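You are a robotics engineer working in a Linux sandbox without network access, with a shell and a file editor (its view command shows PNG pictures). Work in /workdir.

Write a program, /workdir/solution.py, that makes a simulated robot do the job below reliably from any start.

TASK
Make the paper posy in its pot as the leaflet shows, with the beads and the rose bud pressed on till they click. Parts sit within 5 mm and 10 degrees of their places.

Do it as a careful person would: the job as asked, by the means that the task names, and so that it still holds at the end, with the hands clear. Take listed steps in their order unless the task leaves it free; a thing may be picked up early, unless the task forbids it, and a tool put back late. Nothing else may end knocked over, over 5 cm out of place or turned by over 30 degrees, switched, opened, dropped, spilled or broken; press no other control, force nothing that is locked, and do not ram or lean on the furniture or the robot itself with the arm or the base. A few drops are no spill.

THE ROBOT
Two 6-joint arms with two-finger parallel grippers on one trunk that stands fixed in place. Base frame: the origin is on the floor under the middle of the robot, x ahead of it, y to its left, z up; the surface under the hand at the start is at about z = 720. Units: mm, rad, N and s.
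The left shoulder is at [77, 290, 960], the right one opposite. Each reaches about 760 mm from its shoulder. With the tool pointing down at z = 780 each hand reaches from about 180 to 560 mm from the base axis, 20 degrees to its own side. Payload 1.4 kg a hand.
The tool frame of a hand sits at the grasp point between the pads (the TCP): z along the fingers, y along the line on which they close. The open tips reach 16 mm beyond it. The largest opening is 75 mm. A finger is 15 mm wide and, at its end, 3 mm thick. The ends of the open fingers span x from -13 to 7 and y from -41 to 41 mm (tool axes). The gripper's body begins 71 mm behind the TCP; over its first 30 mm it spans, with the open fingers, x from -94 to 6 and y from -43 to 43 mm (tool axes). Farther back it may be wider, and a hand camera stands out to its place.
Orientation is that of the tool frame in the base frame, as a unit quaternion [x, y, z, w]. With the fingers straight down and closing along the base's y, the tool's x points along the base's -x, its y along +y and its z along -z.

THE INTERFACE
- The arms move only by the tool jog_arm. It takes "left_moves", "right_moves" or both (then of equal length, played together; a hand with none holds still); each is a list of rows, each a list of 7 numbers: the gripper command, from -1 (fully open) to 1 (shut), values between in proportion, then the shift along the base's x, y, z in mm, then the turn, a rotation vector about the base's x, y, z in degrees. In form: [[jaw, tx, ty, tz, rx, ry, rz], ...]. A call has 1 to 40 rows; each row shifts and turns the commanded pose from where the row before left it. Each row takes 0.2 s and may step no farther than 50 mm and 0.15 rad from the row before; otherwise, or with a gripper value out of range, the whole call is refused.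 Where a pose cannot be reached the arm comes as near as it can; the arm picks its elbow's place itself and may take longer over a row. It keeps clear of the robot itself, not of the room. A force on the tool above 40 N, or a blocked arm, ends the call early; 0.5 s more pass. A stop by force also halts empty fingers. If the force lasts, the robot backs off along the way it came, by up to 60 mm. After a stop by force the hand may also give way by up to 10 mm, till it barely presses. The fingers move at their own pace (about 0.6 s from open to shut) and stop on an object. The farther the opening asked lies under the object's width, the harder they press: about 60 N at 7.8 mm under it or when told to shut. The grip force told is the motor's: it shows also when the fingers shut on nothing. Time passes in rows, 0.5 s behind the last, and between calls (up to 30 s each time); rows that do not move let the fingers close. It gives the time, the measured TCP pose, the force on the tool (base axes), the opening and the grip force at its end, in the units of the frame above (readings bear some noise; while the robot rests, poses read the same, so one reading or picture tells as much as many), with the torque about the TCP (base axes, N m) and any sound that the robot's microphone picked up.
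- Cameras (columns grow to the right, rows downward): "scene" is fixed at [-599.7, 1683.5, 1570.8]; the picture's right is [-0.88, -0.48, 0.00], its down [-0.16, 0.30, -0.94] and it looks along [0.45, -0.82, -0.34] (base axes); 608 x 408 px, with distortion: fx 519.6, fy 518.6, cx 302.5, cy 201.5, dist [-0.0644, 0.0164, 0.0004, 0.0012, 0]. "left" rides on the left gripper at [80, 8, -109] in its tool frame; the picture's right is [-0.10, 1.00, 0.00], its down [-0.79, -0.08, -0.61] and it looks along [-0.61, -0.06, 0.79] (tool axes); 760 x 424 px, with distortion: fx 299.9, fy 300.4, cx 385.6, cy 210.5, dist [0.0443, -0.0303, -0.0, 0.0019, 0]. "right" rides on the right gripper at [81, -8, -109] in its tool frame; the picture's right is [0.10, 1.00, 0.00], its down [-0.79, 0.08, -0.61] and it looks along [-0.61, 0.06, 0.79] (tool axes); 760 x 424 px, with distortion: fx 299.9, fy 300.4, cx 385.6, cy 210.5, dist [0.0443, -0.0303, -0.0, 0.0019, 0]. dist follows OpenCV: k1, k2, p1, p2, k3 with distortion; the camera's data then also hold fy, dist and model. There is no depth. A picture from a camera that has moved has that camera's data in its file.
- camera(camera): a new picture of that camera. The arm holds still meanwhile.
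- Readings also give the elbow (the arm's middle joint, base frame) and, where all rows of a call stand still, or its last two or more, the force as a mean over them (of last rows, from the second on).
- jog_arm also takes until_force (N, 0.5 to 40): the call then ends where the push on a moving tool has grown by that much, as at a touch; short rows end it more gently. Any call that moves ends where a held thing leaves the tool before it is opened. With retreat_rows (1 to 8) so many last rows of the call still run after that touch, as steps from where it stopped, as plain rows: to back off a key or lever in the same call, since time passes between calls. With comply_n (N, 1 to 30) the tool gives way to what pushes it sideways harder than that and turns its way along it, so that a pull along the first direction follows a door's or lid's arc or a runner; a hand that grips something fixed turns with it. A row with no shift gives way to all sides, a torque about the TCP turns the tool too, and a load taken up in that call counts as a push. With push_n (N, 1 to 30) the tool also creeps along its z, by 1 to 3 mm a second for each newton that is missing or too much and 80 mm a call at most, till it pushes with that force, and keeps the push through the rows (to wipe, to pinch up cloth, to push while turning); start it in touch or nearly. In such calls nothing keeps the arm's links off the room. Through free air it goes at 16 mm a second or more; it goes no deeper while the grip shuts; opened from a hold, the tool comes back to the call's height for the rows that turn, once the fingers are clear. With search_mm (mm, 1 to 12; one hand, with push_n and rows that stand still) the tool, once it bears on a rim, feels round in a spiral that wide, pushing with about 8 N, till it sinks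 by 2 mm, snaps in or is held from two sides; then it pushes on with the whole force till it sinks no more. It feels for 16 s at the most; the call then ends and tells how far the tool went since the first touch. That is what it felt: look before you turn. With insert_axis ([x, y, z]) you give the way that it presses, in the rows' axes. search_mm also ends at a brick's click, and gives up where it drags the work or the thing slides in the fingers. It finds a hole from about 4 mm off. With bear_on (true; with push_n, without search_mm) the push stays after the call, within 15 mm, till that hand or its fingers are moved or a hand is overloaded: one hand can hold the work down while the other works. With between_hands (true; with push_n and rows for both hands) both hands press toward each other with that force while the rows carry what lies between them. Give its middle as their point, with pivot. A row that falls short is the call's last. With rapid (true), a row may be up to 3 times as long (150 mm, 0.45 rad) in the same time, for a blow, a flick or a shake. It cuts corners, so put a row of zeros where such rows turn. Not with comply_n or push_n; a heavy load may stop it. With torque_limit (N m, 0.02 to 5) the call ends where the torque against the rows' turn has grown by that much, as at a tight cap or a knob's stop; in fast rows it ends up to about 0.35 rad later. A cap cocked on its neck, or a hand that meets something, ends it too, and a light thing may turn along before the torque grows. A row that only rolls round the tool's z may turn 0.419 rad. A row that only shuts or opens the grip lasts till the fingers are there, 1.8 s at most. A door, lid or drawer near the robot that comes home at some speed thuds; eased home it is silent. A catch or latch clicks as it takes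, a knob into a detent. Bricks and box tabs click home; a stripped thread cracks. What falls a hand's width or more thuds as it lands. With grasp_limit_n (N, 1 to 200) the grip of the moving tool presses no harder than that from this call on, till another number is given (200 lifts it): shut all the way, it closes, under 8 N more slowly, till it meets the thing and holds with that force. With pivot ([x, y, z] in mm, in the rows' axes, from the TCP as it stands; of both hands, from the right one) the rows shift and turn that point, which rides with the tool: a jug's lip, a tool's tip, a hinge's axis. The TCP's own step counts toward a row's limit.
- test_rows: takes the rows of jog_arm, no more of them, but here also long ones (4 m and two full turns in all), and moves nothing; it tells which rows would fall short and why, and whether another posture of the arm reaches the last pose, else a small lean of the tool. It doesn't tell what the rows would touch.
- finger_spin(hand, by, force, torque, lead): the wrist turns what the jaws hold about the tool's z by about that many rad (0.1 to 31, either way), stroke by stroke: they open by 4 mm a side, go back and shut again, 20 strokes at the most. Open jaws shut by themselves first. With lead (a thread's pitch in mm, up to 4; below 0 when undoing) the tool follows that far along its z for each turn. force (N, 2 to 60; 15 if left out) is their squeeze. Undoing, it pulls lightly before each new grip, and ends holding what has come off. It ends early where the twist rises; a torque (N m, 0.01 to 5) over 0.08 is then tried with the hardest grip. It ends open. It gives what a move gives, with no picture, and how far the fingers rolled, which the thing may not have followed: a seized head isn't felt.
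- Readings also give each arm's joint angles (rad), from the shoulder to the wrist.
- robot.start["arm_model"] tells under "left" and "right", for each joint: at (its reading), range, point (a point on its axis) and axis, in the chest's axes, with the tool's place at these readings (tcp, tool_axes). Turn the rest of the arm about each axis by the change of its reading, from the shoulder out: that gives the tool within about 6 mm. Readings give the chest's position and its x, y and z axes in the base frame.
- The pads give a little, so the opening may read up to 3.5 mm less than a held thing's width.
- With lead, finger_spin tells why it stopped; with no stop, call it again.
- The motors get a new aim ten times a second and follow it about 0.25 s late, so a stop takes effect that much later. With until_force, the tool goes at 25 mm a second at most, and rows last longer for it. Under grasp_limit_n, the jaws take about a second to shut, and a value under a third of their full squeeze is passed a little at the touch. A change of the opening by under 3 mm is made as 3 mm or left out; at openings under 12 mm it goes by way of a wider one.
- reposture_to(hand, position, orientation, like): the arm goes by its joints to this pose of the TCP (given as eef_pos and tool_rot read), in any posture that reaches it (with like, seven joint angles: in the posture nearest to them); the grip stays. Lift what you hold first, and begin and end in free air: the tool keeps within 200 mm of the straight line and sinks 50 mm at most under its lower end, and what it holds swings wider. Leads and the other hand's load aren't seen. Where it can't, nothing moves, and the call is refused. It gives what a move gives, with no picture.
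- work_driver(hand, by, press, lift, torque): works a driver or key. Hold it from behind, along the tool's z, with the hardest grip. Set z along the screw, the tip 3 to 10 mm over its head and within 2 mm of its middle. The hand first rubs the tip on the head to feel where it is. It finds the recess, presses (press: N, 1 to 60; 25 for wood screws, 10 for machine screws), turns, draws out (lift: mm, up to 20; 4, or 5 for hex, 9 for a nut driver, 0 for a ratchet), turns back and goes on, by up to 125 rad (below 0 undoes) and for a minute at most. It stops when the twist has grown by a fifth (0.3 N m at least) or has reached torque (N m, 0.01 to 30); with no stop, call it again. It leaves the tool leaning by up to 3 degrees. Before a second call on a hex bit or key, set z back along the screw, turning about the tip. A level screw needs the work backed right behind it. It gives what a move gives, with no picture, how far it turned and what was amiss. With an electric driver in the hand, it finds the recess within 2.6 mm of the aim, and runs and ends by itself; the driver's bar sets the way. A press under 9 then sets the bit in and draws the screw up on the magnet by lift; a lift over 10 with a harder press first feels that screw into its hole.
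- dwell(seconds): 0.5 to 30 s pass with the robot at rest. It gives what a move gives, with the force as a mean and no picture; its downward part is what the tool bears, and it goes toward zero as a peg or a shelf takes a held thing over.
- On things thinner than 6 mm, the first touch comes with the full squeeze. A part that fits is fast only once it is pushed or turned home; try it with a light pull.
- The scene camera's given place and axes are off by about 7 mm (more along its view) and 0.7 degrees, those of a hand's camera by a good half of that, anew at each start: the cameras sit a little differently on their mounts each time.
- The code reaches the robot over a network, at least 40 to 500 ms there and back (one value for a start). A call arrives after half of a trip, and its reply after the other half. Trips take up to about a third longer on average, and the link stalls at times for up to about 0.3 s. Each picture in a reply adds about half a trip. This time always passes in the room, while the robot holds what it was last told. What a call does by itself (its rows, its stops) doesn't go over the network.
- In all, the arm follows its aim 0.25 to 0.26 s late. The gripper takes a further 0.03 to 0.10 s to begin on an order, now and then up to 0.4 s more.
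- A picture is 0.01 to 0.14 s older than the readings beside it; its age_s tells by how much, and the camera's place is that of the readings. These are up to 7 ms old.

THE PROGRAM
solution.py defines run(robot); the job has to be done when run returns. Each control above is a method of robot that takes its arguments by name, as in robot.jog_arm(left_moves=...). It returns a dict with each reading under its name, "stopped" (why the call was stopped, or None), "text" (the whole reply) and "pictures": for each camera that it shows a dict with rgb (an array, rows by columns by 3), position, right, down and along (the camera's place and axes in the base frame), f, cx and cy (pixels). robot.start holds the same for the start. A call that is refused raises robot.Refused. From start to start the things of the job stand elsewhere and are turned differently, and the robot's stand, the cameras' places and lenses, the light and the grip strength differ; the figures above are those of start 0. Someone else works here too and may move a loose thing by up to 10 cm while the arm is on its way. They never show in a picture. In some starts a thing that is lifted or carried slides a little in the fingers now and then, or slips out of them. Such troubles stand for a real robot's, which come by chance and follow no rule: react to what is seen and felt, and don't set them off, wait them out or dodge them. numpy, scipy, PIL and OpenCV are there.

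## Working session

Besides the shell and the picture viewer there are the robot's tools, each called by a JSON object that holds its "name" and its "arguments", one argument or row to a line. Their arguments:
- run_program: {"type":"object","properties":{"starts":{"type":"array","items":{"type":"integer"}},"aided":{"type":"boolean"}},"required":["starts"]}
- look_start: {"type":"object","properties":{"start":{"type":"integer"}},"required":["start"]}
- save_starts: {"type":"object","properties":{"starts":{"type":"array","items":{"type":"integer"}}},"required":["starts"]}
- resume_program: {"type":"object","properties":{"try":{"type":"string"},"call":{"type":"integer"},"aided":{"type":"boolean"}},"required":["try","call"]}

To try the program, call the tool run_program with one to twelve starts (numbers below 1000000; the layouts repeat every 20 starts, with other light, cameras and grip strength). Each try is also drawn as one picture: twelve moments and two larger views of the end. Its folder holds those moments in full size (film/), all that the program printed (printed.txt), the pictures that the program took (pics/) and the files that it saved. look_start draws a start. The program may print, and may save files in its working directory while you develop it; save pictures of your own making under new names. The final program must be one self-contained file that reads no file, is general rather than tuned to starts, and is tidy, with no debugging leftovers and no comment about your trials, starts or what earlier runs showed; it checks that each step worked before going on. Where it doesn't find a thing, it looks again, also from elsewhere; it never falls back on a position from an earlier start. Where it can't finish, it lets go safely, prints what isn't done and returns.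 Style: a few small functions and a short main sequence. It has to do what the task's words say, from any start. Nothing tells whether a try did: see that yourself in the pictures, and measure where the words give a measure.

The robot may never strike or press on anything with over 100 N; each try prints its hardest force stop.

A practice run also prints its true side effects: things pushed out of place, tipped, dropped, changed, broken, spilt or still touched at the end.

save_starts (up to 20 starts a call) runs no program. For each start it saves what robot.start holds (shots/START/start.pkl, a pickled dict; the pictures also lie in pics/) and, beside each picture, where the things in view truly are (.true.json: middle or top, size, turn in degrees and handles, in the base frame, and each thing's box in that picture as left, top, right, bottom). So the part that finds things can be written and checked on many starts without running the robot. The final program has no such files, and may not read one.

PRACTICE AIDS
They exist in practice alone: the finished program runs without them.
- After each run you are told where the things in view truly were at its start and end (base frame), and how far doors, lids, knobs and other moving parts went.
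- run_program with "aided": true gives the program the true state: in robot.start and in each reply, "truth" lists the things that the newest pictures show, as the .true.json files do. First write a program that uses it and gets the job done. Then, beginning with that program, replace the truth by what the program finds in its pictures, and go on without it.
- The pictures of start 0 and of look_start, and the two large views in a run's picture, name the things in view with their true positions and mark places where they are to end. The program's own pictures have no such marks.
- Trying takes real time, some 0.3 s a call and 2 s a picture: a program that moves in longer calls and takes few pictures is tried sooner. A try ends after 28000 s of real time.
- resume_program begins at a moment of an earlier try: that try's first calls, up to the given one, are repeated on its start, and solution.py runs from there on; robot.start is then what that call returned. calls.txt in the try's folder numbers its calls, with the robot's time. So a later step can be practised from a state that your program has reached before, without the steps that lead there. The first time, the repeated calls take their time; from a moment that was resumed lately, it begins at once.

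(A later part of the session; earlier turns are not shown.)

```bash
cd /workdir; cat dev/src/d_arm.py dev/src/e_calibrate.py
```

```text
# ---------------------------------------------------------------- the arms

LINKS = [shift(), shift(x=20), shift(z=264), shift(245, 0, 60), shift(z=-74), shift()]
AXES = np.array([Z, Y, Y, Y, X, Z])
STRAIGHT = np.array([0, 0, 1, 1, 1, 0]) * np.pi / 2
DOWN = about(Y, 180)
FLANGE = DOWN @ shift(44, 0, 166.3)
LOWEST = np.array([-1.0, -0.9, 0.36, -1.52, 0.2, -2.04])
HIGHEST = np.array([1.7, 2.04, 2.8, 1.52, 2.94, 2.04])
WEIGHTS = np.array([0, 14.4, 9.6, 4.5, 3.4, 6.9])
CENTRES = np.array([(0, 0, 0, 1), (0, 0, 132, 1), (122, 0, 30, 1), (0, 0, -74, 1), (0, 0, -20, 1), (-5, 0, -75, 1)])
SAG = np.array([0, 0.055, 0, 0.4, 1.0, 0]) * DEG                  # rad per N m that the readings don't show
GIVE = 1 / np.array([70, 70, 62, 15, 15, 12])                     # rad per N m between order and reading
FRICTION = np.array([3, 5.5, 5.5, 4.5, 4, 4]) / 1000              # rad that a moving joint trails its order
PLAY = 0.0023                                                     # rad of backlash each way in the first joint
TRAIL = 0.8 * FRICTION + PLAY * np.eye(6)[0]


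def foot_of(side):
    return shift(60, -300 * side, 960)


def senses(side):
    return np.array([side, 1, 1, 1, -side, -side])


def frames(side, joints):
    """The poses of an arm's six links and of its tool, for one or many sets of joint angles."""
    t, chain = foot_of(side), []
    for link, axis, angle in zip(LINKS, AXES, np.moveaxis((joints - STRAIGHT) * senses(side), -1, 0)):
        k = pose(axes=np.cross(np.eye(3), axis)) - np.diag([0, 0, 0, 1])
        t = t @ link @ (np.eye(4) + np.multiply.outer(np.sin(angle), k) + np.multiply.outer(1 - np.cos(angle), k @ k))
        chain.append(t)
    return np.stack(chain + [t @ FLANGE], -3)


def joints_for(side, tool):
    """The joint angles for one or many poses of the tool; nan where the arm is too short."""
    wrist = inverse(foot_of(side)) @ tool @ inverse(FLANGE)
    ahead, aside, up = np.moveaxis(wrist[..., :3, 3], -1, 0)
    swing = np.arctan2(aside, ahead)
    outward, across = (np.cos(a)[..., None] * wrist[..., 0, :3] + np.sin(a)[..., None] * wrist[..., 1, :3]
                       for a in (swing, swing + np.pi / 2))
    pitch = np.arctan2(outward[..., 2], wrist[..., 2, 2])
    x, z = np.hypot(ahead, aside) - 20 + 74 * np.sin(pitch), up + 74 * np.cos(pitch)
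    span, upper, fore = np.hypot(x, z), 264, np.hypot(245, 60)
    with np.errstate(invalid="ignore"):
        shoulder = np.arctan2(x, z) - np.arccos((upper ** 2 + span ** 2 - fore ** 2) / (2 * upper * span))
        elbow = np.pi - np.arccos((upper ** 2 + fore ** 2 - span ** 2) / (2 * upper * fore)) + np.arctan2(60, 245)
    return np.stack([side * swing, shoulder, elbow, pitch + np.pi - shoulder - elbow,
                     np.pi / 2 + side * np.arcsin(np.clip(across[..., 2], -1, 1)),
                     -side * np.arctan2(across[..., 0], across[..., 1])], -1)


def levers(side, chain, points):
    """How points (one for each link, or one for all) move per radian of each joint: joint, point, xyz."""
    axes = np.einsum("jab,jb->ja", chain[:6, :3, :3], AXES) * senses(side)[:, None]
    return np.cross(axes[:, None], np.atleast_2d(points) - chain[:6, None, :3, 3])


def weight_torques(side, joints):
    chain = frames(side, joints)
    centres = np.einsum("jab,jb->ja", chain[:6, :3], CENTRES)
    return -np.triu(levers(side, chain, centres)[..., 2]) @ WEIGHTS / 1000


class Arm:
    """Where an arm truly is, by its readings and its calibrated errors, and the orders that take it elsewhere."""

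    def __init__(self, name, start):
        self.name, self.side = name, 1 if name == "right" else -1
        self.errors = np.array([np.zeros(6), SAG, np.zeros(6), np.zeros(6)])   # joints, sag, camera mount, arm's foot
        self.play, self.swing, self.jaw, self.held, self.grip = 0.0, None, -1.0, None, None
        self.bias, self.heading, self.push = np.zeros(6), np.zeros(6), np.zeros(3)
        self.read(start)
        self.order = self.motors
        picture = start["pictures"][name]
        axes = Rotation.from_matrix(np.transpose([picture["right"], picture["down"], picture["along"]])).as_matrix()
        self.given_mount = inverse(frames(self.side, self.motors)[-1]) @ pose(picture["position"], axes)

    def read(self, reply):
        axes = Rotation.from_quat(reply[self.name + "_tool_rot"]).as_matrix()
        self.motors = joints_for(self.side, pose(reply[self.name + "_eef_pos"], axes))
        if not self.motors[2] > LOWEST[2]:
            self.motors = np.delete(reply[self.name + "_joint angles"], 2)
        self.opening = reply[self.name + "_width"]
        self.force = np.array(reply[self.name + "_force"])
        self.torque = np.array(reply[self.name + "_torque"])
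        self.take_up_play(self.motors[0])

    def take_up_play(self, swing):
        if self.swing is not None:
            self.play = np.clip(self.play - (swing - self.swing), -PLAY, PLAY)
        self.swing = swing

    @property
    def posture(self):
        """The readings with the backlash, and the torques that the arm's weight puts on its joints."""
        return self.motors + np.eye(6)[0] * self.play, weight_torques(self.side, self.motors)

    def true_joints(self, readings, torques):
        return readings + self.errors[0] + self.errors[1] * torques

    @property
    def joints(self):
        return self.true_joints(*self.posture)

    @property
    def footing(self):
        return foot_of(self.side) @ displace(self.errors[3]) @ inverse(foot_of(self.side))

    @property
    def mount(self):
        return nudge(self.given_mount, self.errors[2])

    def tool_at(self, joints):
        return self.footing @ frames(self.side, joints)[..., -1, :, :]

    @property
    def tool(self):
        return self.tool_at(self.joints)

    pose = tool

    @property
    def carried(self):
        """Points on the held thing and on what rides on it, in the tool's frame."""
        if self.held is None:
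            return np.zeros((0, 3))
        skin = np.concatenate([carry(thing.pose, thing.shape.skin) for thing in self.held.family()])
        return carry(inverse(self.tool), skin[::len(skin) // 400 + 1])

    def reach(self, tool):
        return joints_for(self.side, inverse(self.footing) @ tool)

    def slack(self, joints):
        """How far the nearest joint is from its limit, or the wrist from being over the arm's foot (rad); -1 out of reach."""
        motors = joints - self.errors[0]
        upper, fore, hand = np.moveaxis(np.cumsum(motors[..., 1:4], axis=-1), -1, 0)
        radius = 20 + 264 * np.sin(upper) + 245 * np.sin(fore) - 60 * np.cos(fore) + 74 * np.sin(hand)
        return np.nan_to_num(np.minimum(np.minimum(motors - LOWEST, HIGHEST - motors).min(-1), (radius - 80) / 250), nan=-1)

    def motors_for(self, joints):
        rough = joints - self.errors[0]
        return rough - self.errors[1] * weight_torques(self.side, rough)

    def deflection(self, joints, force):
        """The angles by which the orders must lead for the fingertips to exert this force."""
        chain = self.footing @ frames(self.side, joints)
        return GIVE * (levers(self.side, chain, carry(chain[-1], 12 * Z))[:, 0] @ force) / 1000

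    def rows_to(self, orders):
        rows = []
        for order in orders:
            a, b = frames(self.side, np.array([self.order, order]))[:, -1]
            step = twist_between(a, b)
            count = int(max(np.linalg.norm(step[:3]) / 45, np.linalg.norm(step[3:]) / 0.14)) + 1
            rows += [[self.jaw, *map(float, step / count / IN_DEGREES)]] * count
            self.order = order
        return rows


class Trouble(Exception):
    """A step has gone wrong."""


class Robot:
    """The two arms and the calls that move them."""

    def __init__(self, link):
        self.link, self.clicks = link, 0
        self.arms = self.right, self.left = Arm("right", link.start), Arm("left", link.start)

    def other(self, arm):
        return self.left if arm is self.right else self.right

    def jog(self, arm, rows, **options):
        for first in range(0, len(rows), 40):
            reply = self.link.jog_arm(**{arm.name + "_moves": rows[first:first + 40]}, **options)
            for each in self.arms:
                each.read(reply)
            self.clicks += "snap" in reply["text"] or "click" in reply["text"]
            heard(reply)
            if reply["stopped"] or "out of reach" in reply["text"]:
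                arm.order, arm.bias = arm.motors, np.zeros(6)
                raise Trouble(f"the {arm.name} arm was stopped: {reply['stopped'] or 'out of reach'}")

    def follow(self, arm, path, rest=1):
        """Runs through a list of true joint angles, one a row, with the orders ahead by friction and push."""
        if (arm.slack(np.array(path)) < 0).any():
            raise Trouble(f"the {arm.name} arm can't reach that far")
        orders = []
        for joints, step in zip(path, np.diff([arm.joints, *path], axis=0)):
            arm.heading = np.clip(arm.heading + step / 0.0005, -1, 1)
            orders.append(arm.motors_for(joints) + TRAIL * arm.heading + arm.bias + arm.deflection(joints, arm.push))
            if abs(joints[0] - path[-1][0]) > 4 * PLAY:
                arm.take_up_play(joints[0] - arm.errors[0, 0])
        self.jog(arm, arm.rows_to(orders) + [[arm.jaw, 0, 0, 0, 0, 0, 0]] * rest)
        trace(arm, path[-1])

    def settle(self, arm, tool, tolerance, point=15 * Z, across=np.eye(3), tries=8):
        """Goes straight to a pose, and again till a point of the tool is within tolerance of its place."""
        for attempt in range(tries):
            self.follow(arm, straight(arm, arm.tool, tool))
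            miss = np.linalg.norm(across @ (carry(tool, point) - carry(arm.tool, point)))
            if miss < tolerance * (1 + 0.15 * attempt):
                break
            arm.bias = arm.bias + (0.6 if miss > 3 else 0.35) * (arm.reach(tool) - arm.joints)
        return miss

    def open(self, arm, width):
        arm.jaw = max(1 - (width + 0.4) / 37.5, -1.0)
        self.jog(arm, [[arm.jaw, 0, 0, 0, 0, 0, 0]] * 3)

    def shut(self, arm, force):
        arm.jaw = 1.0
        self.jog(arm, [[arm.jaw, 0, 0, 0, 0, 0, 0]] * 9, grasp_limit_n=force)

    def look(self, arm):
        picture = self.link.camera(camera=arm.name)["pictures"][arm.name]
        view = View(picture, arm.tool @ arm.mount, gripper(round(arm.opening)).triangles(arm.tool))
        view.arm, view.posture, view.tool, view.picture = arm, arm.posture, arm.tool, picture
        view.other_hand = gripper(round(self.other(arm).opening)).triangles(self.other(arm).tool)
        return view




# ---------------------------------------------------------------- calibration

def find_fingers(arm, views):
    """Sets the camera's mount by the open fingers, which stand still in all views. Returns how sure it is."""
    still = dict(views[0].picture, rgb=np.median([view.raw for view in views], axis=0))
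    tips = Shape(*[((boxes([FINGER[0] * [1, 1, 0, 0, 1], *FINGER[:3]]) + 37.5 * Y) * [1, side, 1], DARK) for side in (1, -1)])
    sighting = (tips, View(still, arm.given_mount), lambda x: arm.given_mount @ inverse(nudge(arm.given_mount, x)), ())
    fit = max((Fit([sighting], MOUNT_SPREAD, (12, 8, 5, 3, 2, 1.5), np.r_[guess, 0, 0, 0])
               for guess in (np.zeros(3), *np.eye(3) * 6, *np.eye(3) * -6)), key=Fit.support)
    arm.errors[2] = fit.x
    return fit.spread + np.diag([0.3, 0.3, 0.3, 0.002, 0.002, 0.002]) ** 2


def features(view):
    grey = cv2.cvtColor(view.raw, cv2.COLOR_RGB2GRAY)
    points, looks = cv2.SIFT_create(1200, contrastThreshold=0.02).detectAndCompute(grey, view.free)
    if len(points) < 20:
        return np.zeros((1, 2)), np.zeros((1, 128), np.float32), np.ones(1)
    return (view.slopes([np.subtract(point.pt, 0.25) for point in points]), np.sqrt(looks / looks.sum(1, keepdims=True)),
            np.array([point.size for point in points]))


def matches(one, other):
    alike = one[1] @ other[1].T
    rows, best = np.arange(len(alike)), alike.argmax(1)
    mutual, first = alike.argmax(0)[best] == rows, alike[rows, best]
    alike[rows, best] = 0
    pairs = np.c_[rows, best][mutual & (1 - first < 0.55 * (1 - alike.max(1)))]
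    if len(pairs) < 16:
        return pairs[:0]
    _, fits = cv2.findEssentialMat(one[0][pairs[:, 0]], other[0][pairs[:, 1]], np.eye(3), cv2.RANSAC, 0.999, 0.7 / 300)
    return pairs[fits[:, 0] > 0] if fits is not None and fits.sum() >= 14 else pairs[:0]


def landmarks(views):
    """Points seen in three views or more, and for each sighting of one: its view, its point, its slopes, its weight."""
    found = [features(view) for view in views]
    first = np.cumsum([0] + [len(f[0]) for f in found])
    links = np.concatenate([matches(found[i], found[j]) + first[[i, j]]
                            for i, j in itertools.combinations(range(len(views)), 2)])
    track = connected_components(coo_matrix((np.ones(len(links)), links.T), (first[-1],) * 2), directed=False)[1]
    slopes, sizes = (np.concatenate([f[k] for f in found]) for k in (0, 2))
    source = np.repeat(np.arange(len(views)), np.diff(first))
    cameras = np.array([view.camera for view in views])[source]
    rays = unit(np.einsum("nij,nj->ni", cameras[:, :3, :3], np.c_[slopes, np.ones(len(slopes))]))
    points, members = [], []
    for number in np.flatnonzero(np.bincount(track) >= 3):
        seen = np.flatnonzero(track == number)
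        across, eyes = np.eye(3) - rays[seen, :, None] * rays[seen, None], cameras[seen, :3, 3]
        if len(set(source[seen])) == len(seen) and np.linalg.eigvalsh(across.mean(0))[0] > 0.008:
            point = np.linalg.solve(across.sum(0), np.einsum("nij,nj->i", across, eyes))
            if 100 < ((point - eyes) * rays[seen]).sum(1).min() < 900:
                points.append(point)
                members.append(seen)
    if len(points) < 100:
        raise Trouble("the cameras see too little to calibrate the arms")
    seen = np.concatenate(members)
    which = np.repeat(np.arange(len(points)), [len(m) for m in members])
    return np.array(points), (source[seen], which, slopes[seen], 1 / (1 + (sizes[seen] / 5) ** 2))


def place_view(view, wobble=0.0):
    arm = view.arm
    view.tool = arm.tool_at(arm.true_joints(*view.posture) + wobble)
    view.camera = view.tool @ arm.mount
    return view.camera


def camera_slopes(view, wobble):
    """How the view's camera moves with each of its arm's errors."""
    camera, errors, columns = place_view(view, wobble), view.arm.errors.reshape(-1), []
    for k in range(len(errors)):
        errors[k] += 1e-5
        columns.append(twist_between(camera, place_view(view, wobble)) / 1e-5)
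        errors[k] -= 1e-5
    view.camera = camera
    return np.transpose(columns)


def normal_equations(cameras, points, sightings, scale):
    """Least squares of the sightings with the points solved out: matrix and gradient for the cameras' twists, a
    function that gives the points' step from these twists, and the errors in pixels."""
    source, which, slopes, weight = sightings
    axes, away = cameras[source, :3, :3], points[which] - cameras[source, :3, 3]
    p = np.einsum("nji,nj->ni", axes, away)
    error = 300 * (p[:, :2] / p[:, 2:] - slopes)
    miss = np.linalg.norm(error, axis=1)
    root = np.sqrt(weight / (1 + (miss / scale) ** 2))[:, None] / max(scale / 2, 0.5)
    by_point = axes.transpose(0, 2, 1)
    by_point = (by_point[:, :2] - (p[:, :2] / p[:, 2:])[..., None] * by_point[:, 2:]) * (300 * root / p[:, 2:])[..., None]
    by_camera = np.concatenate([-by_point, np.cross(by_point, away[:, None])], 2)
    rows, count = np.arange(error.size + 1), len(error)
    a = bsr_matrix((by_camera, source, rows[:count + 1]), (2 * count, 6 * len(cameras)))
    b = bsr_matrix((by_point, which, rows[:count + 1]), (2 * count, 3 * len(points)))
    blocks = np.tile(np.eye(3) * 1e-6, (len(points), 1, 1))
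    np.add.at(blocks, which, by_point.transpose(0, 2, 1) @ by_point)
    solve = bsr_matrix((np.linalg.inv(blocks), rows[:len(points)], rows[:len(points) + 1]))
    error, mixed = (error * root).ravel(), (b.T @ a).toarray()
    alone, along = solve @ (b.T @ error), solve @ mixed
    return ((a.T @ a).toarray() - mixed.T @ along, a.T @ error - mixed.T @ alone,
            lambda twists: -(alone + along @ twists).reshape(-1, 3), miss)


def calibrate(robot, views):
    """Finds the errors of both arms, by making all views agree on the landmarks that they share."""
    spreads = []
    for arm, foot in ((robot.right, 1e-3), (robot.left, 1)):
        mount = find_fingers(arm, [view for view in views if view.arm is arm])
        spreads += [np.eye(6) * (2.5 * DEG) ** 2, np.diag(0.3 * SAG + 0.02 * DEG) ** 2, mount,
                    np.diag(foot * np.repeat([15, 0.7 * DEG], 3)) ** 2]
    for view in views:
        place_view(view)
        view.jaws = gripper(75).triangles(view.tool)
    points, sightings = landmarks(views)
    prior = np.linalg.inv(block_diag(*spreads, np.eye(6 * len(views)) * (0.05 * DEG) ** 2))
    x = np.zeros(len(prior))
    for scale in np.r_[np.geomspace(30, 0.5, 9), 0.5, 0.5]:
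        slope = np.zeros((len(views), 6, len(x)))
        for k, view in enumerate(views):
            own, first = camera_slopes(view, x[48 + 6 * k:][:6]), 24 * robot.arms.index(view.arm)
            slope[k, :, first:first + 24], slope[k, :, 48 + 6 * k:54 + 6 * k] = own, own[:, :6]
        slope = slope.reshape(-1, len(x))
        matrix, gradient, follow, miss = normal_equations(np.array([v.camera for v in views]), points, sightings, scale)
        step = -np.linalg.solve(slope.T @ matrix @ slope + prior, slope.T @ gradient + prior @ x)
        x, points = x + step, points + follow(slope @ step)
        for arm, change in zip(robot.arms, step[:48].reshape(2, 4, 6)):
            arm.errors += change
    if np.median(miss) > 0.8:
        raise Trouble("the views of the two arms don't agree")
    for k, view in enumerate(views):
        place_view(view, x[48 + 6 * k:][:6])
        view.jaws = gripper(75).triangles(view.tool)
    note("calibrated", len(points), len(miss), np.median(miss), x[48:].reshape(-1, 6).std(0) / DEG)
    return points


MOUNT_SPREAD = np.repeat([5, 0.4 * DEG], 3)
```

```bash
cd /workdir; cat dev/src/f_space.py dev/src/g_find.py
```

```text
# ---------------------------------------------------------------- free space

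def balls(a, b, radius):
    count = int(np.linalg.norm(np.subtract(b, a)) / (1.3 * radius)) + 2
    return np.c_[np.linspace(a, b, count), np.full(count, radius)]


LINK_BALLS = [(1, balls((0, 0, 60), (0, 0, 264), 40)), (2, balls((0, 0, 60), (245, 0, 60), 36)),
              (3, balls((0, 0, 0), (70, 0, -20), 34)), (3, balls((45, 0, -74), (70, 0, -74), 38))]


@functools.lru_cache(None)
def hand_balls(side, opening):
    """Balls (x, y, z, radius) that fill the hand, in the tool's frame."""
    rows = [balls((-81, y, -73), (-5, y, -73), 14) for y in (-41, -20, 0, 20, 41)]
    rows += [balls((-44, 0, -100), (-44, 0, -175), 35), balls((-10, 0, -123), (70, 0, -123), 13),
             balls((86, -16 * side, -120), (86, 0, -120), 22)]
    z = FINGER[0, 4] - 1
    while z > -60:
        back, front, inner, outer = (np.interp(-z, -FINGER[:, 4], column) for column in FINGER.T[:4])
        r = (outer - inner) / 2
        rows += [balls((back + r, y, z), (front - r, y, z), r) for y in np.array([1, -1]) * (opening / 2 + inner + r)]
        z -= max(1.3 * r, 3)
    return np.concatenate(rows)


def arm_balls(arm, joints, opening, carried=np.zeros((0, 3))):
    """Centres (posture, ball, xyz) and radii of the balls that fill an arm and what it carries."""
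    chain = arm.footing @ frames(arm.side, np.atleast_2d(joints))
    groups = [*LINK_BALLS, (6, hand_balls(arm.side, round(opening))), (6, np.c_[carried, np.ones(len(carried))])]
    centres = [group[:, :3] @ chain[:, k, :3, :3].transpose(0, 2, 1) + chain[:, k, None, :3, 3] for k, group in groups]
    return np.concatenate(centres, 1), np.concatenate([group[:, 3] for _, group in groups])


def block(frame, low, high):
    return inverse(frame @ pose(np.add(low, high) / 2)), np.subtract(high, low) / 2


def furniture(bench, leaflet):
    """Blocks for the two walls, the leaflets, the card rack and the robot's trunk."""
    return [block(bench, (-900, -500, -50), (400, -420, 900)), block(bench, (299, -500, -50), (400, 900, 900)),
            block(leaflet, (0, -217, 0), (120, 217, 310)),
            block(bench @ shift(x=88) @ about(Y, 30), (0, 400, 0), (120, 900, 310)),
            block(bench, (-162, 356, 0), (93, 490, 30)), block(bench, (-152, 364, 0), (80, 480, 148)),
            block(np.eye(4), (-300, -390, 0), (150, 390, 915))]


class Space:
    """Tells how far an arm keeps from the table, the furniture, the given points of things and the other arm."""

    def __init__(self, bench, blocks, points, other=None, postures=()):
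        self.level, self.blocks, self.clouds = inverse(bench)[2], blocks, [(cKDTree(points), 0)]
        if other is not None:
            centres, radii = arm_balls(other, np.array([other.joints, *postures]), other.opening, other.carried)
            around = unit(grid_of(*[(-1, 0, 1)] * 3).reshape(-1, 3))
            self.clouds.append((cKDTree((centres[:, :, None] + radii[:, None, None] * around).reshape(-1, 3)), 28))

    def gap(self, arm, joints, opening, carried=np.zeros((0, 3)), most=15.0):
        """The least distance for each posture, less what has to be kept from furniture and arm; at most most."""
        centres, radii = arm_balls(arm, joints, opening, carried)
        gaps = np.minimum((centres @ self.level[:3] + self.level[3] - radii).min(1), most)
        for frame, half in self.blocks:
            outside = abs(carry(frame, centres)) - half
            distance = np.linalg.norm(np.maximum(outside, 0), axis=2) + np.minimum(outside.max(2), 0)
            gaps = np.minimum(gaps, (distance - radii - np.minimum(radii, 8)).min(1))
        for tree, keep in self.clouds:
            for group in (radii < 7, radii >= 7):
                rest = gaps > -5
                distance = tree.query(centres[rest][:, group], distance_upper_bound=radii[group].max() + keep + most)[0]
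                gaps[rest] = np.minimum(gaps[rest], (distance - radii[group]).min(1) - keep)
        return gaps

    def rate(self, arm, tools, opening):
        """The gap and the joints' slack for an array of tool poses; the gap is -9 where the slack is too small."""
        joints = arm.reach(tools)
        slack = arm.slack(joints)
        gaps, usable = np.full(slack.shape, -9.0), slack > 0.06
        if usable.any():
            distinct, back = np.unique(joints[usable].round(4), axis=0, return_inverse=True)
            gaps[usable] = np.concatenate([self.gap(arm, part, opening) for part in
                                           np.array_split(distinct, len(distinct) // 400 + 1)])[back.ravel()]
        return gaps, slack


def sweep(arm, corners, step=22.0):
    """Postures along straight lines in joint space, about step mm apart at the hand and slower at the end."""
    path = []
    for a, b in zip(corners, corners[1:]):
        tools = arm.tool_at(np.linspace(a, b, 9))
        moves = np.array([twist_between(s, t) for s, t in zip(tools, tools[1:])])
        length = 8 * max(np.linalg.norm(moves[:, :3], axis=1).max(), 210 * np.linalg.norm(moves[:, 3:], axis=1).max(),
                         150 * abs(b - a).max() / 8)
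        count = int(length / step) + 1
        shares = np.arange(1, count + 1) / count
        if count > 1 or length > step / 3:
            shares = np.r_[shares[:-1], 1 - 0.5 / count, 1 - 0.15 / count, 1]
        path += list(a + np.outer(shares, b - a))


def straight(arm, a, b, step=5.0):
    """Postures that take the tool along a straight line from pose a to pose b."""
    twist = twist_between(a, b)
    count = int(max(np.linalg.norm(twist[:3]), 200 * np.linalg.norm(twist[3:])) / step) + 1
    return arm.reach(np.array([nudge(a, twist * share) for share in np.arange(1, count + 1) / count]))


def aimed(place, yaw, pitch, lean=0):
    """A tool pose that heads yaw degrees to the left, pitch forward from straight down and leans sideways."""
    return pose(place) @ about(Z, yaw) @ about(Y, -pitch) @ about(X, lean) @ DOWN


def home(arm):
    return arm.reach(aimed((290, -345 * arm.side, 1170), -10 * arm.side, 45))


def detour(arm, joints, dice):
    """A posture near the given one: lifted and drawn back, or bent toward home, and otherwise changed by chance."""
    tool, size = arm.tool_at(joints), dice.uniform(0.15, 1)
    if dice.random() < 0.5:
        return joints + size * (0.4 * dice.normal(size=6) + dice.random() * (home(arm) - joints))
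    ways = np.array([Z, -tool[:3, 2], unit((foot_of(arm.side) - tool)[:3, 3] * [1, 1, 0])])
    return arm.reach(pose(size * (110 * dice.random(3) ** 2 @ ways + 30 * dice.normal(size=3))) @ tool)


def route(space, arm, goal, effort=500):
    """A clear path of postures to the goal, or None. Trees of detours grow from both ends till they meet."""
    ends, hand = np.array([arm.joints, goal]), (arm.opening, arm.carried)
    gaps, dice = space.gap(arm, ends, *hand), np.random.default_rng()

    def clear(a, b):
        fine = sweep(arm, [a, b], 9.0)[::-1]
        away = np.linalg.norm(arm.tool_at(fine)[:, None, :3, 3] - arm.tool_at(ends)[:, :3, 3], axis=2)
        needed = np.minimum((gaps - 1.5 + 0.1 * away).min(1), 13)
        return all((space.gap(arm, fine[k::6], *hand) >= needed[k::6]).all() for k in range(min(len(fine), 6)))

    def shortened(corners):
        far = next(k for k in range(len(corners) - 1, 0, -1) if k == 1 or clear(corners[0], corners[k]))
        return [corners[0], *(shortened(corners[far:]) if far < len(corners) - 1 else corners[far:])]

    if gaps[1] < -4:
        return None
    if clear(*ends):
        return sweep(arm, ends)
    trees = [[[end]] for end in ends]
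    for k in range(effort):
        own, other = trees[k % 2], trees[1 - k % 2]
        branch = own[int(len(own) * dice.random() ** 2)]
        tip = detour(arm, branch[-1], dice)
        if arm.slack(tip) > 0.05 and clear(branch[-1], tip):
            own.append([*branch, tip])
            for meeting in sorted(other, key=lambda way: np.linalg.norm(way[-1] - tip) * dice.uniform(1, 2))[:2]:
                if clear(tip, meeting[-1]):
                    return sweep(arm, shortened([*own[-1], *meeting[::-1]][::1 - 2 * (k % 2)]))
    return None


# Where each hand looks from at first, for the right one: place, yaw, pitch and lean. The left one's are mirrored.
SURVEY = [((250, -300, 1000), 0, 0, 0), ((290, -300, 975), -35, 5, -12), ((400, -300, 985), -25, 22, -15),
          ((480, -270, 985), 20, 28, 10), ((410, -190, 1020), 55, 18, 0), ((330, -130, 965), -20, -8, 12),
          ((470, -80, 965), -10, 30, -10), ((470, -20, 950), 50, 32, 18), ((340, -10, 925), 85, -6, -14),
          ((290, -90, 1010), 25, 28, -22), ((260, -150, 945), 60, 12, 22)]


def survey(robot):
    views = []
    for arm in robot.arms:
        robot.follow(arm, sweep(arm, [arm.joints, home(arm)]))
    for arm in robot.arms:
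        for (x, y, z), yaw, pitch, lean in SURVEY:
            tool = aimed((x, y * arm.side, z), yaw * arm.side, pitch, lean * arm.side)
            robot.follow(arm, sweep(arm, [arm.joints, arm.reach(tool)]), rest=2)
            views.append(robot.look(arm))
        robot.follow(arm, sweep(arm, [arm.joints, home(arm)]))
    return views


# ---------------------------------------------------------------- finding the things

class Thing:
    """A part or fixture that rides on its parent: the bench, a hand or another part. A loose part has a colour to find
    it by, and lies as rest tells in about one of its turns."""

    def __init__(self, things, name, shape, colour=None, turns=(0,), rest=np.eye(4)):
        things.append(self)
        self.name, self.form, self.colour, self.turns, self.rest = name, shape, colour, turns, rest
        self.things = things
        self.parent = self.local = self.hinge = self.give = self.last = self.forms = self.first = None
        self.shape = shape
        self.height = shape.corners[:, 2].max()
        self.middle = Z * self.height / 2
        self.radius = np.linalg.norm(shape.corners - self.middle, axis=1).max()

    def attach(self, parent, place, give=(0,) * 6, hinge=None):
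        """give tells by how many mm and degrees it may be off, along and about the axes of the hinge."""
        self.parent, self.local = parent, place if parent is None else inverse(parent.pose) @ place
        self.hinge = self.local if hinge is None else inverse(parent.pose) @ hinge
        self.give, self.shape, self.forms, self.first = give * IN_DEGREES, self.form, [self.form], self.local
        return self

    def straighten(self, which):
        """Takes back these components of what it seems to have moved since it was attached."""
        twist = twist_between(np.eye(4), inverse(self.hinge) @ self.local @ inverse(self.first) @ self.hinge)
        self.local = self.hinge @ displace(twist * (1 - which)) @ inverse(self.hinge) @ self.first

    def family(self):
        """The thing and all that rides on it."""
        return [self, *[rider for thing in self.things if thing.parent is self and thing.local is not None for rider in thing.family()]]

    def lose(self):
        self.last, self.local, self.shape = self.last if self.pose is None else self.pose, None, self.form

    @property
    def pose(self):
        """None while it isn't known."""
        if self.parent is None or self.local is None:
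            return self.local
        outer = self.parent.pose
        return None if outer is None else outer @ self.local

    @property
    def centre(self):
        return carry(self.pose, self.middle)


def level_map(views, stains, frame, xs, ys, known=()):
    """The mean of the stains, one for each view, at each point of a grid in the frame's plane, apart from known things."""
    points = carry(frame, grid_of(xs, ys, [0.0])[:, :, 0])
    total, weight = 0, 0.5
    for view, stain in zip(views, stains):
        pixels, free = view.project(points), view.free.copy()
        for corners in known:
            outline = view.project(corners[view.depth(corners) > 30])
            if len(outline) > 2:
                hull = np.int32(cv2.convexHull(np.float32(outline)))
                cv2.polylines(cv2.fillConvexPoly(free, hull, 0), [hull], True, 0, 4)
        value, free = np.moveaxis(sample([stain, free], pixels), -1, 0)
        seen = free * view.holds(pixels) * (view.depth(points) > 60) * (300 / np.linalg.norm(points - view.eye, axis=2)) ** 2
        total, weight = total + value * seen / 255, weight + seen
    return total / weight


def peaks(scores, apart, count):
    tops = np.argwhere((scores == cv2.dilate(scores, np.ones((apart, apart)))) & (scores > 0.05))
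    return tops[np.argsort(-scores[tuple(tops.T)])][:count]


def best_views(views, point, count, screens_for=lambda view: ()):
    """The nearest views that show the point."""
    around = point + np.r_[np.eye(3), -np.eye(2, 3)] * 8
    near = sorted(views, key=lambda view: np.linalg.norm(view.eye - point))
    shown = (view for view in near if view.depth(point) > 50 and view.holds(view.project(point), 12)
             and hidden(view, around, screens_for(view)).mean() < 0.5)
    return list(itertools.islice(shown, count))


LEAF_PLACES = [shift(0, y, 6) for y in (-134, -200, -266)]
STEM_PLACES = [shift(0, y, 6) for y in (175, 225, 275, 125)]
RACKED = [(LEAF, t) for t in LEAF_PLACES] + list(zip([SHORT_STEM] * 3 + [LONG_STEM], STEM_PLACES))


def find_bench(views):
    """The pose of the bench, by the row of leaves and stems and by their racks."""
    xs, ys = np.arange(330, 700, 3.0), np.arange(-650, 480, 3.0)
    green = cv2.GaussianBlur(level_map(views, [view.maps[GREEN] for view in views], shift(z=TABLE + 62), xs, ys), (0, 0), 1)
    guesses = grid_of(np.arange(400, 630, 3.0), np.arange(-300, 100, 3.0), np.arange(-10, 10.1, 1) * DEG).reshape(-1, 3)
    scores = 0
    for _, t in RACKED:
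        x, y = guesses[:, 0] - t[1, 3] * np.sin(guesses[:, 2]), guesses[:, 1] + t[1, 3] * np.cos(guesses[:, 2])
        scores = scores + np.sqrt(green[np.int32((x - xs[0]) / 3 + 0.5), np.int32((y - ys[0]) / 3 + 0.5)])
    x, y, yaw = guesses[scores.argmax()]
    rough = shift(x, y, TABLE) @ turn(Z * yaw)
    sightings = [(shape, view, lambda x, t=t: nudge(rough, x) @ t, ()) for shape, t in RACKED
                 for view in best_views(views, carry(rough @ t, 60 * Z), 4)]
    sigma = np.repeat([15, 1.5 * DEG], 3)
    fit = max((Fit(sightings, sigma, (9, 5, 3), [0, 0, z, 0, 0, 0]) for z in (-14, 0, 14)), key=Fit.support)
    sightings += [(RACKS, view, lambda x: nudge(rough, x), ()) for view in views]
    fit = Fit(sightings, sigma, (3, 2, 1.5), fit.x)
    note("bench", nudge(rough, fit.x)[:3, 3], fit.x[3:] / DEG, fit.support())
    if fit.support() < 0.2:
        raise Trouble("the racks weren't found")
    return nudge(rough, fit.x)


def find_leaflet(bench, views, landmarks):
    """The pose of the leaflet's foot (x into the sheet, z up along it), by its print and its white edge."""
    x, y, z = carry(inverse(bench), landmarks).T
    terms, ahead = np.c_[np.ones(len(y)), y, z], (x > 60) & (x < 290) & (abs(y) < 300) & (z > 10)
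    weight = ahead * 1.0
    for _ in range(20):
        plane = np.linalg.lstsq(terms * weight[:, None], x * weight, rcond=None)[0]
        weight = ahead / np.hypot(1, (terms @ plane - x) / 2)
    sheet = bench @ shift(plane[0]) @ turn(-Z * np.arctan(plane[1])) @ turn(Y * np.arctan(plane[2]))
    ys = np.arange(-400, 400, 3.0)
    white = level_map(views, [view.maps[PALE] for view in views], sheet @ about(Y, -90), np.arange(6, 40, 3.0), ys).mean(0)
    return sheet @ shift(y=ys[70 + np.convolve(white, np.ones(141), "valid").argmax()])


def band_shade(place, view):
    """How much lighter a bud's top half is than its foot half: below 0 if it lies so, for the top has a dark band."""
    across = np.cross(Z, carry(inverse(place), view.eye))
    spots = grid_of([-3, 0, 3], [5, 7, 9, 11, 16, 18, 20, 22])
    points = 8 * unit(np.cross(across, Z)) + spots[..., :1] * unit(across) + spots[..., 1:] * Z
    red = sample(view.rgb[:1], view.project(carry(place, points))) + 1
    return np.log(red[:, 4:].mean() / red[:, :4].mean())


class Scene:
    """The bench and all things on it."""

    def __init__(self, robot, views, landmarks):
        self.robot, self.bench = robot, find_bench(views)
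        self.leaflet = find_leaflet(self.bench, views, landmarks)
        self.things = []
        new = functools.partial(Thing, self.things)
        self.racks = new("racks", RACKS).attach(None, self.bench)
        racked = [new("leaf" if shape is LEAF else "stem", shape).attach(self.racks, self.bench @ t, RACKED_GIVE)
                  for shape, t in RACKED]
        self.leaves, self.stems, self.long_stem = racked[:3], racked[3:6], racked[6]
        self.pot = new("pot", POT, GREEN, range(0, 120, 15))
        self.cups = [new("large cup", LARGE_CUP, RED, (0, 36)), new("middle cup", MIDDLE_CUP, RED, (0, 36)),
                     new("small cup", SMALL_CUP, RED, (0, 45))]
        self.bud = new("bud", BUD, RED, (0, 45, 90, 135), ON_ITS_SIDE)
        self.calyx = new("calyx", CALYX, GREEN, (0, 24, 48))
        self.flowers = [new("star flower", FLOWER, PALE, (0, 20, 40)) for _ in range(3)]
        self.beads = [new("bead", BEAD, YELLOW) for _ in range(3)]
        self.loose = self.things[self.things.index(self.pot):]

    def placed(self, without=()):
        return [thing for thing in self.things if thing.pose is not None and thing not in without]

    def standing(self, without=()):
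        """The things that are in no hand, apart from these and what rides on them."""
        held = [arm.held for arm in self.robot.arms if arm.held is not None]
        return self.placed([rider for thing in (*without, *held) for rider in thing.family()])

    def space(self, without=(), other=None, postures=()):
        points = np.concatenate([carry(thing.pose, thing.shape.skin) for thing in self.standing(without)])
        return Space(self.bench, furniture(self.bench, self.leaflet), points, other, postures)

    def way_to(self, thing):
        """The direction from which a thing is taken."""
        return (self.bench if thing.parent is self.racks else thing.pose)[:3, 2]

    def lay(self, thing, place):
        thing.attach(self.racks, place, LYING_GIVE, pose(carry(place, thing.middle), self.bench[:3, :3]))

    def screens(self, view, point, radius, without=()):
        """The triangles of the things that may stand between a view and a ball round the point."""
        line, found = point - view.eye, [LEAFLET.triangles(self.leaflet)]
        for thing in self.placed(without):
            nearest = view.eye + line * np.clip((thing.centre - view.eye) @ line / (line @ line), 0, 1)
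            if np.linalg.norm(thing.centre - nearest) < thing.radius + radius:
                found.append(thing.shape.triangles(thing.pose))
        return found

    def fit_lying(self, thing, views, spot):
        """The pose and support of the thing if it lies about this spot (x, y) of the bench."""
        def place(x):
            return self.bench @ shift(*(spot + x[:2]), x[2]) @ turn(Z * x[3]) @ thing.rest

        def screens(view):
            return self.screens(view, centre, thing.radius, [thing])

        centre = carry(place(np.zeros(4)), thing.middle)
        sightings = [(thing.shape, view, place, screens(view)) for view in best_views(views, centre, 6, screens)]
        if not sightings:
            return None, 0.0
        sigma = [8, 8, 0.5, 3]
        fit = max((Fit(sightings[:3], sigma, (7, 4, 2), [0, 0, 0, angle * DEG]) for angle in thing.turns), key=Fit.support)
        if 0.4 * SURE < fit.support() < 1.3 * SURE:
            fit = max((Fit(sightings[:3], sigma, (7, 4, 2), [x, y, 0, angle * DEG]) for angle in thing.turns
                       for x, y in ((0, 0), (9, 0), (-9, 0), (0, 9), (0, -9))), key=Fit.support)
        fit = Fit(sightings, sigma, (3, 1.5), fit.x)
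        if thing is self.bud and sum(band_shade(place(fit.x), view) for _, view, _, _ in sightings[:3]) > 0:
            fit = Fit(sightings, sigma, (3, 1.5), fit.x + [0, 0, 0, np.pi])
        return place(fit.x), fit.support()

    def spots(self, thing, views, count):
        """Where on the bench the views show the thing's colour, apart from the things that are known."""
        xs, ys = np.arange(-240, 290, 3.0), np.arange(-410, 355, 3.0)
        height = 62 if thing is self.pot else carry(thing.rest, thing.middle)[2]
        known = [carry(other.pose, other.shape.corners) for other in self.placed([thing, self.racks])]
        known += [*carry(self.bench, RACKS.corners).reshape(2, -1, 3), carry(self.leaflet, LEAFLET_FACE)]
        stains = [view.detail if thing.colour == PALE else view.maps[thing.colour] for view in views]
        scores = level_map(views, stains, self.bench @ shift(z=height), xs, ys, known)
        scores = cv2.GaussianBlur(scores, (0, 0), thing.radius / (5.5 if thing.colour == PALE else 9), borderType=cv2.BORDER_CONSTANT)
        places = grid_of(xs, ys)
        return places[tuple(peaks(scores, 9, count).T)]

    def find(self, thing, views):
        """Looks for a loose thing anywhere on the table, and tells whether it was found."""
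        place, support = None, 0.0
        thing.lose()
        for spot in self.spots(thing, views, 7):
            place, support = max((place, support), self.fit_lying(thing, views, spot), key=lambda fit: fit[1])
            if support > 1.5 * SURE and thing.colour != RED:
                break
        note(thing.name, None if place is None else np.round(place[:2, 3]), support)
        if support > SURE and thing is self.pot and thing.last is not None:
            place = max((place @ about(Z, angle) for angle in (0, 120, 240)), key=lambda t: t[:3, 0] @ thing.last[:3, 0])
        if support > SURE:
            self.lay(thing, place)
        return support > SURE

    def level(self, views):
        """Sets the height and the tilt of the bench by the parts that lie on it."""
        things = [thing for thing in self.placed() if thing in self.loose]
        for thing in things:
            thing.give = np.array([3, 3, 3, 0, 0, 6]) * IN_DEGREES
            self.refine([thing], best_views(views, thing.centre, 8), (3, 2, 1.5))
        feet = np.array([(thing.local @ inverse(thing.rest))[:3, 3] for thing in things] + [(0, -200, 0), (0, 200, 0)])
        terms, weight = np.c_[np.ones(len(feet)), feet[:, :2]], np.ones(len(feet))
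        for _ in range(5):
            plane = np.linalg.lstsq(terms * weight[:, None], feet[:, 2] * weight, rcond=None)[0]
            weight = 1 / np.hypot(1, (terms @ plane - feet[:, 2]) / 0.7)
        note("level", plane[0], plane[1:] / DEG, terms @ plane - feet[:, 2])
        self.bench = self.racks.local = self.bench @ shift(z=plane[0]) @ turn([plane[2], -plane[1], 0])
        for thing, foot in zip(things, feet):
            self.lay(thing, self.bench @ shift(z=-foot[2]) @ thing.local)

    def refine(self, things, views, spans=(5, 3, 2, 1.5)):
        """Fits the things to the views, as far as they give. Returns each one's support."""
        gives = np.concatenate([thing.give for thing in things] + [[view.give] * 3 for view in views])
        free = gives > 0

        def spread(x):
            full = np.zeros(len(gives))
            full[free] = x
            return full

        def local(thing, x):
            return thing.hinge @ displace(spread(x)[6 * things.index(thing):][:6]) @ inverse(thing.hinge) @ thing.local

        parents = {thing: thing.parent.pose for thing in things}

        def place(thing, x):
            return (place(thing.parent, x) if thing.parent in things else parents[thing]) @ local(thing, x)

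        sightings = [(thing.shape, view, lambda x, t=thing, k=k: pose(spread(x)[6 * len(things) + 3 * k:][:3]) @ place(t, x),
                      self.screens(view, thing.centre, thing.radius, [thing]))
                     for thing in things for k, view in enumerate(views)]
        fit = Fit(sightings, gives[free], spans)
        for thing in things:
            thing.local = local(thing, fit.x)
        return [fit.support(slice(k * len(views), (k + 1) * len(views))) for k in range(len(things))]

    def misplacement(self, view, things, sigma):
        """The shift by which a view shows the things off their poses."""
        return Fit([(thing.shape, view, lambda x, t=thing.pose: pose(x) @ t, self.screens(view, thing.centre, thing.radius, [thing]))
                    for thing in things], sigma, (7, 4, 2, 1.5)).x

    def search(self, thing, views, twists, enough=1.0):
        """Fits a thing from each of these twists (mm and degrees, in its hinge's axes) till the support is enough."""
        first, best = thing.local, (-1.0,)
        for number, twist in enumerate(twists):
            for thing.shape in thing.forms:
                thing.local = thing.hinge @ displace(twist * IN_DEGREES) @ inverse(thing.hinge) @ first
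                support, = self.refine([thing], views, (7, 4, 2, 1.5))
                best = max(best, (support - 0.07 * (number > 0), support, thing.local, thing.shape), key=lambda fit: fit[0])
            if best[0] > enough:
                break
        _, support, thing.local, thing.shape = best
        return support

    @contextlib.contextmanager
    def imagined(self):
        """Takes back whatever is done to the things meanwhile."""
        states = [dict(vars(thing)) for thing in self.things]
        try:
            yield
        finally:
            for thing, state in zip(self.things, states):
                vars(thing).update(state)


TABLE, SURE = 720, 0.3
ON_ITS_SIDE = shift(-13.6, 0, 8.3) @ about(Y, 90)
RACKED_GIVE, LYING_GIVE = (0.8, 0.8, 0.4, 0.25, 0.25, 0.2), (2.5, 2.5, 1, 0, 0, 6)
LEAFLET = Shape((boxes([(0, 3, -210, 210, 0), (0, 3, -210, 210, 300)]), PALE))
LEAFLET_FACE = grid_of([-4], np.linspace(-223, 223, 12), np.linspace(0, 310, 9)).reshape(-1, 3)
```

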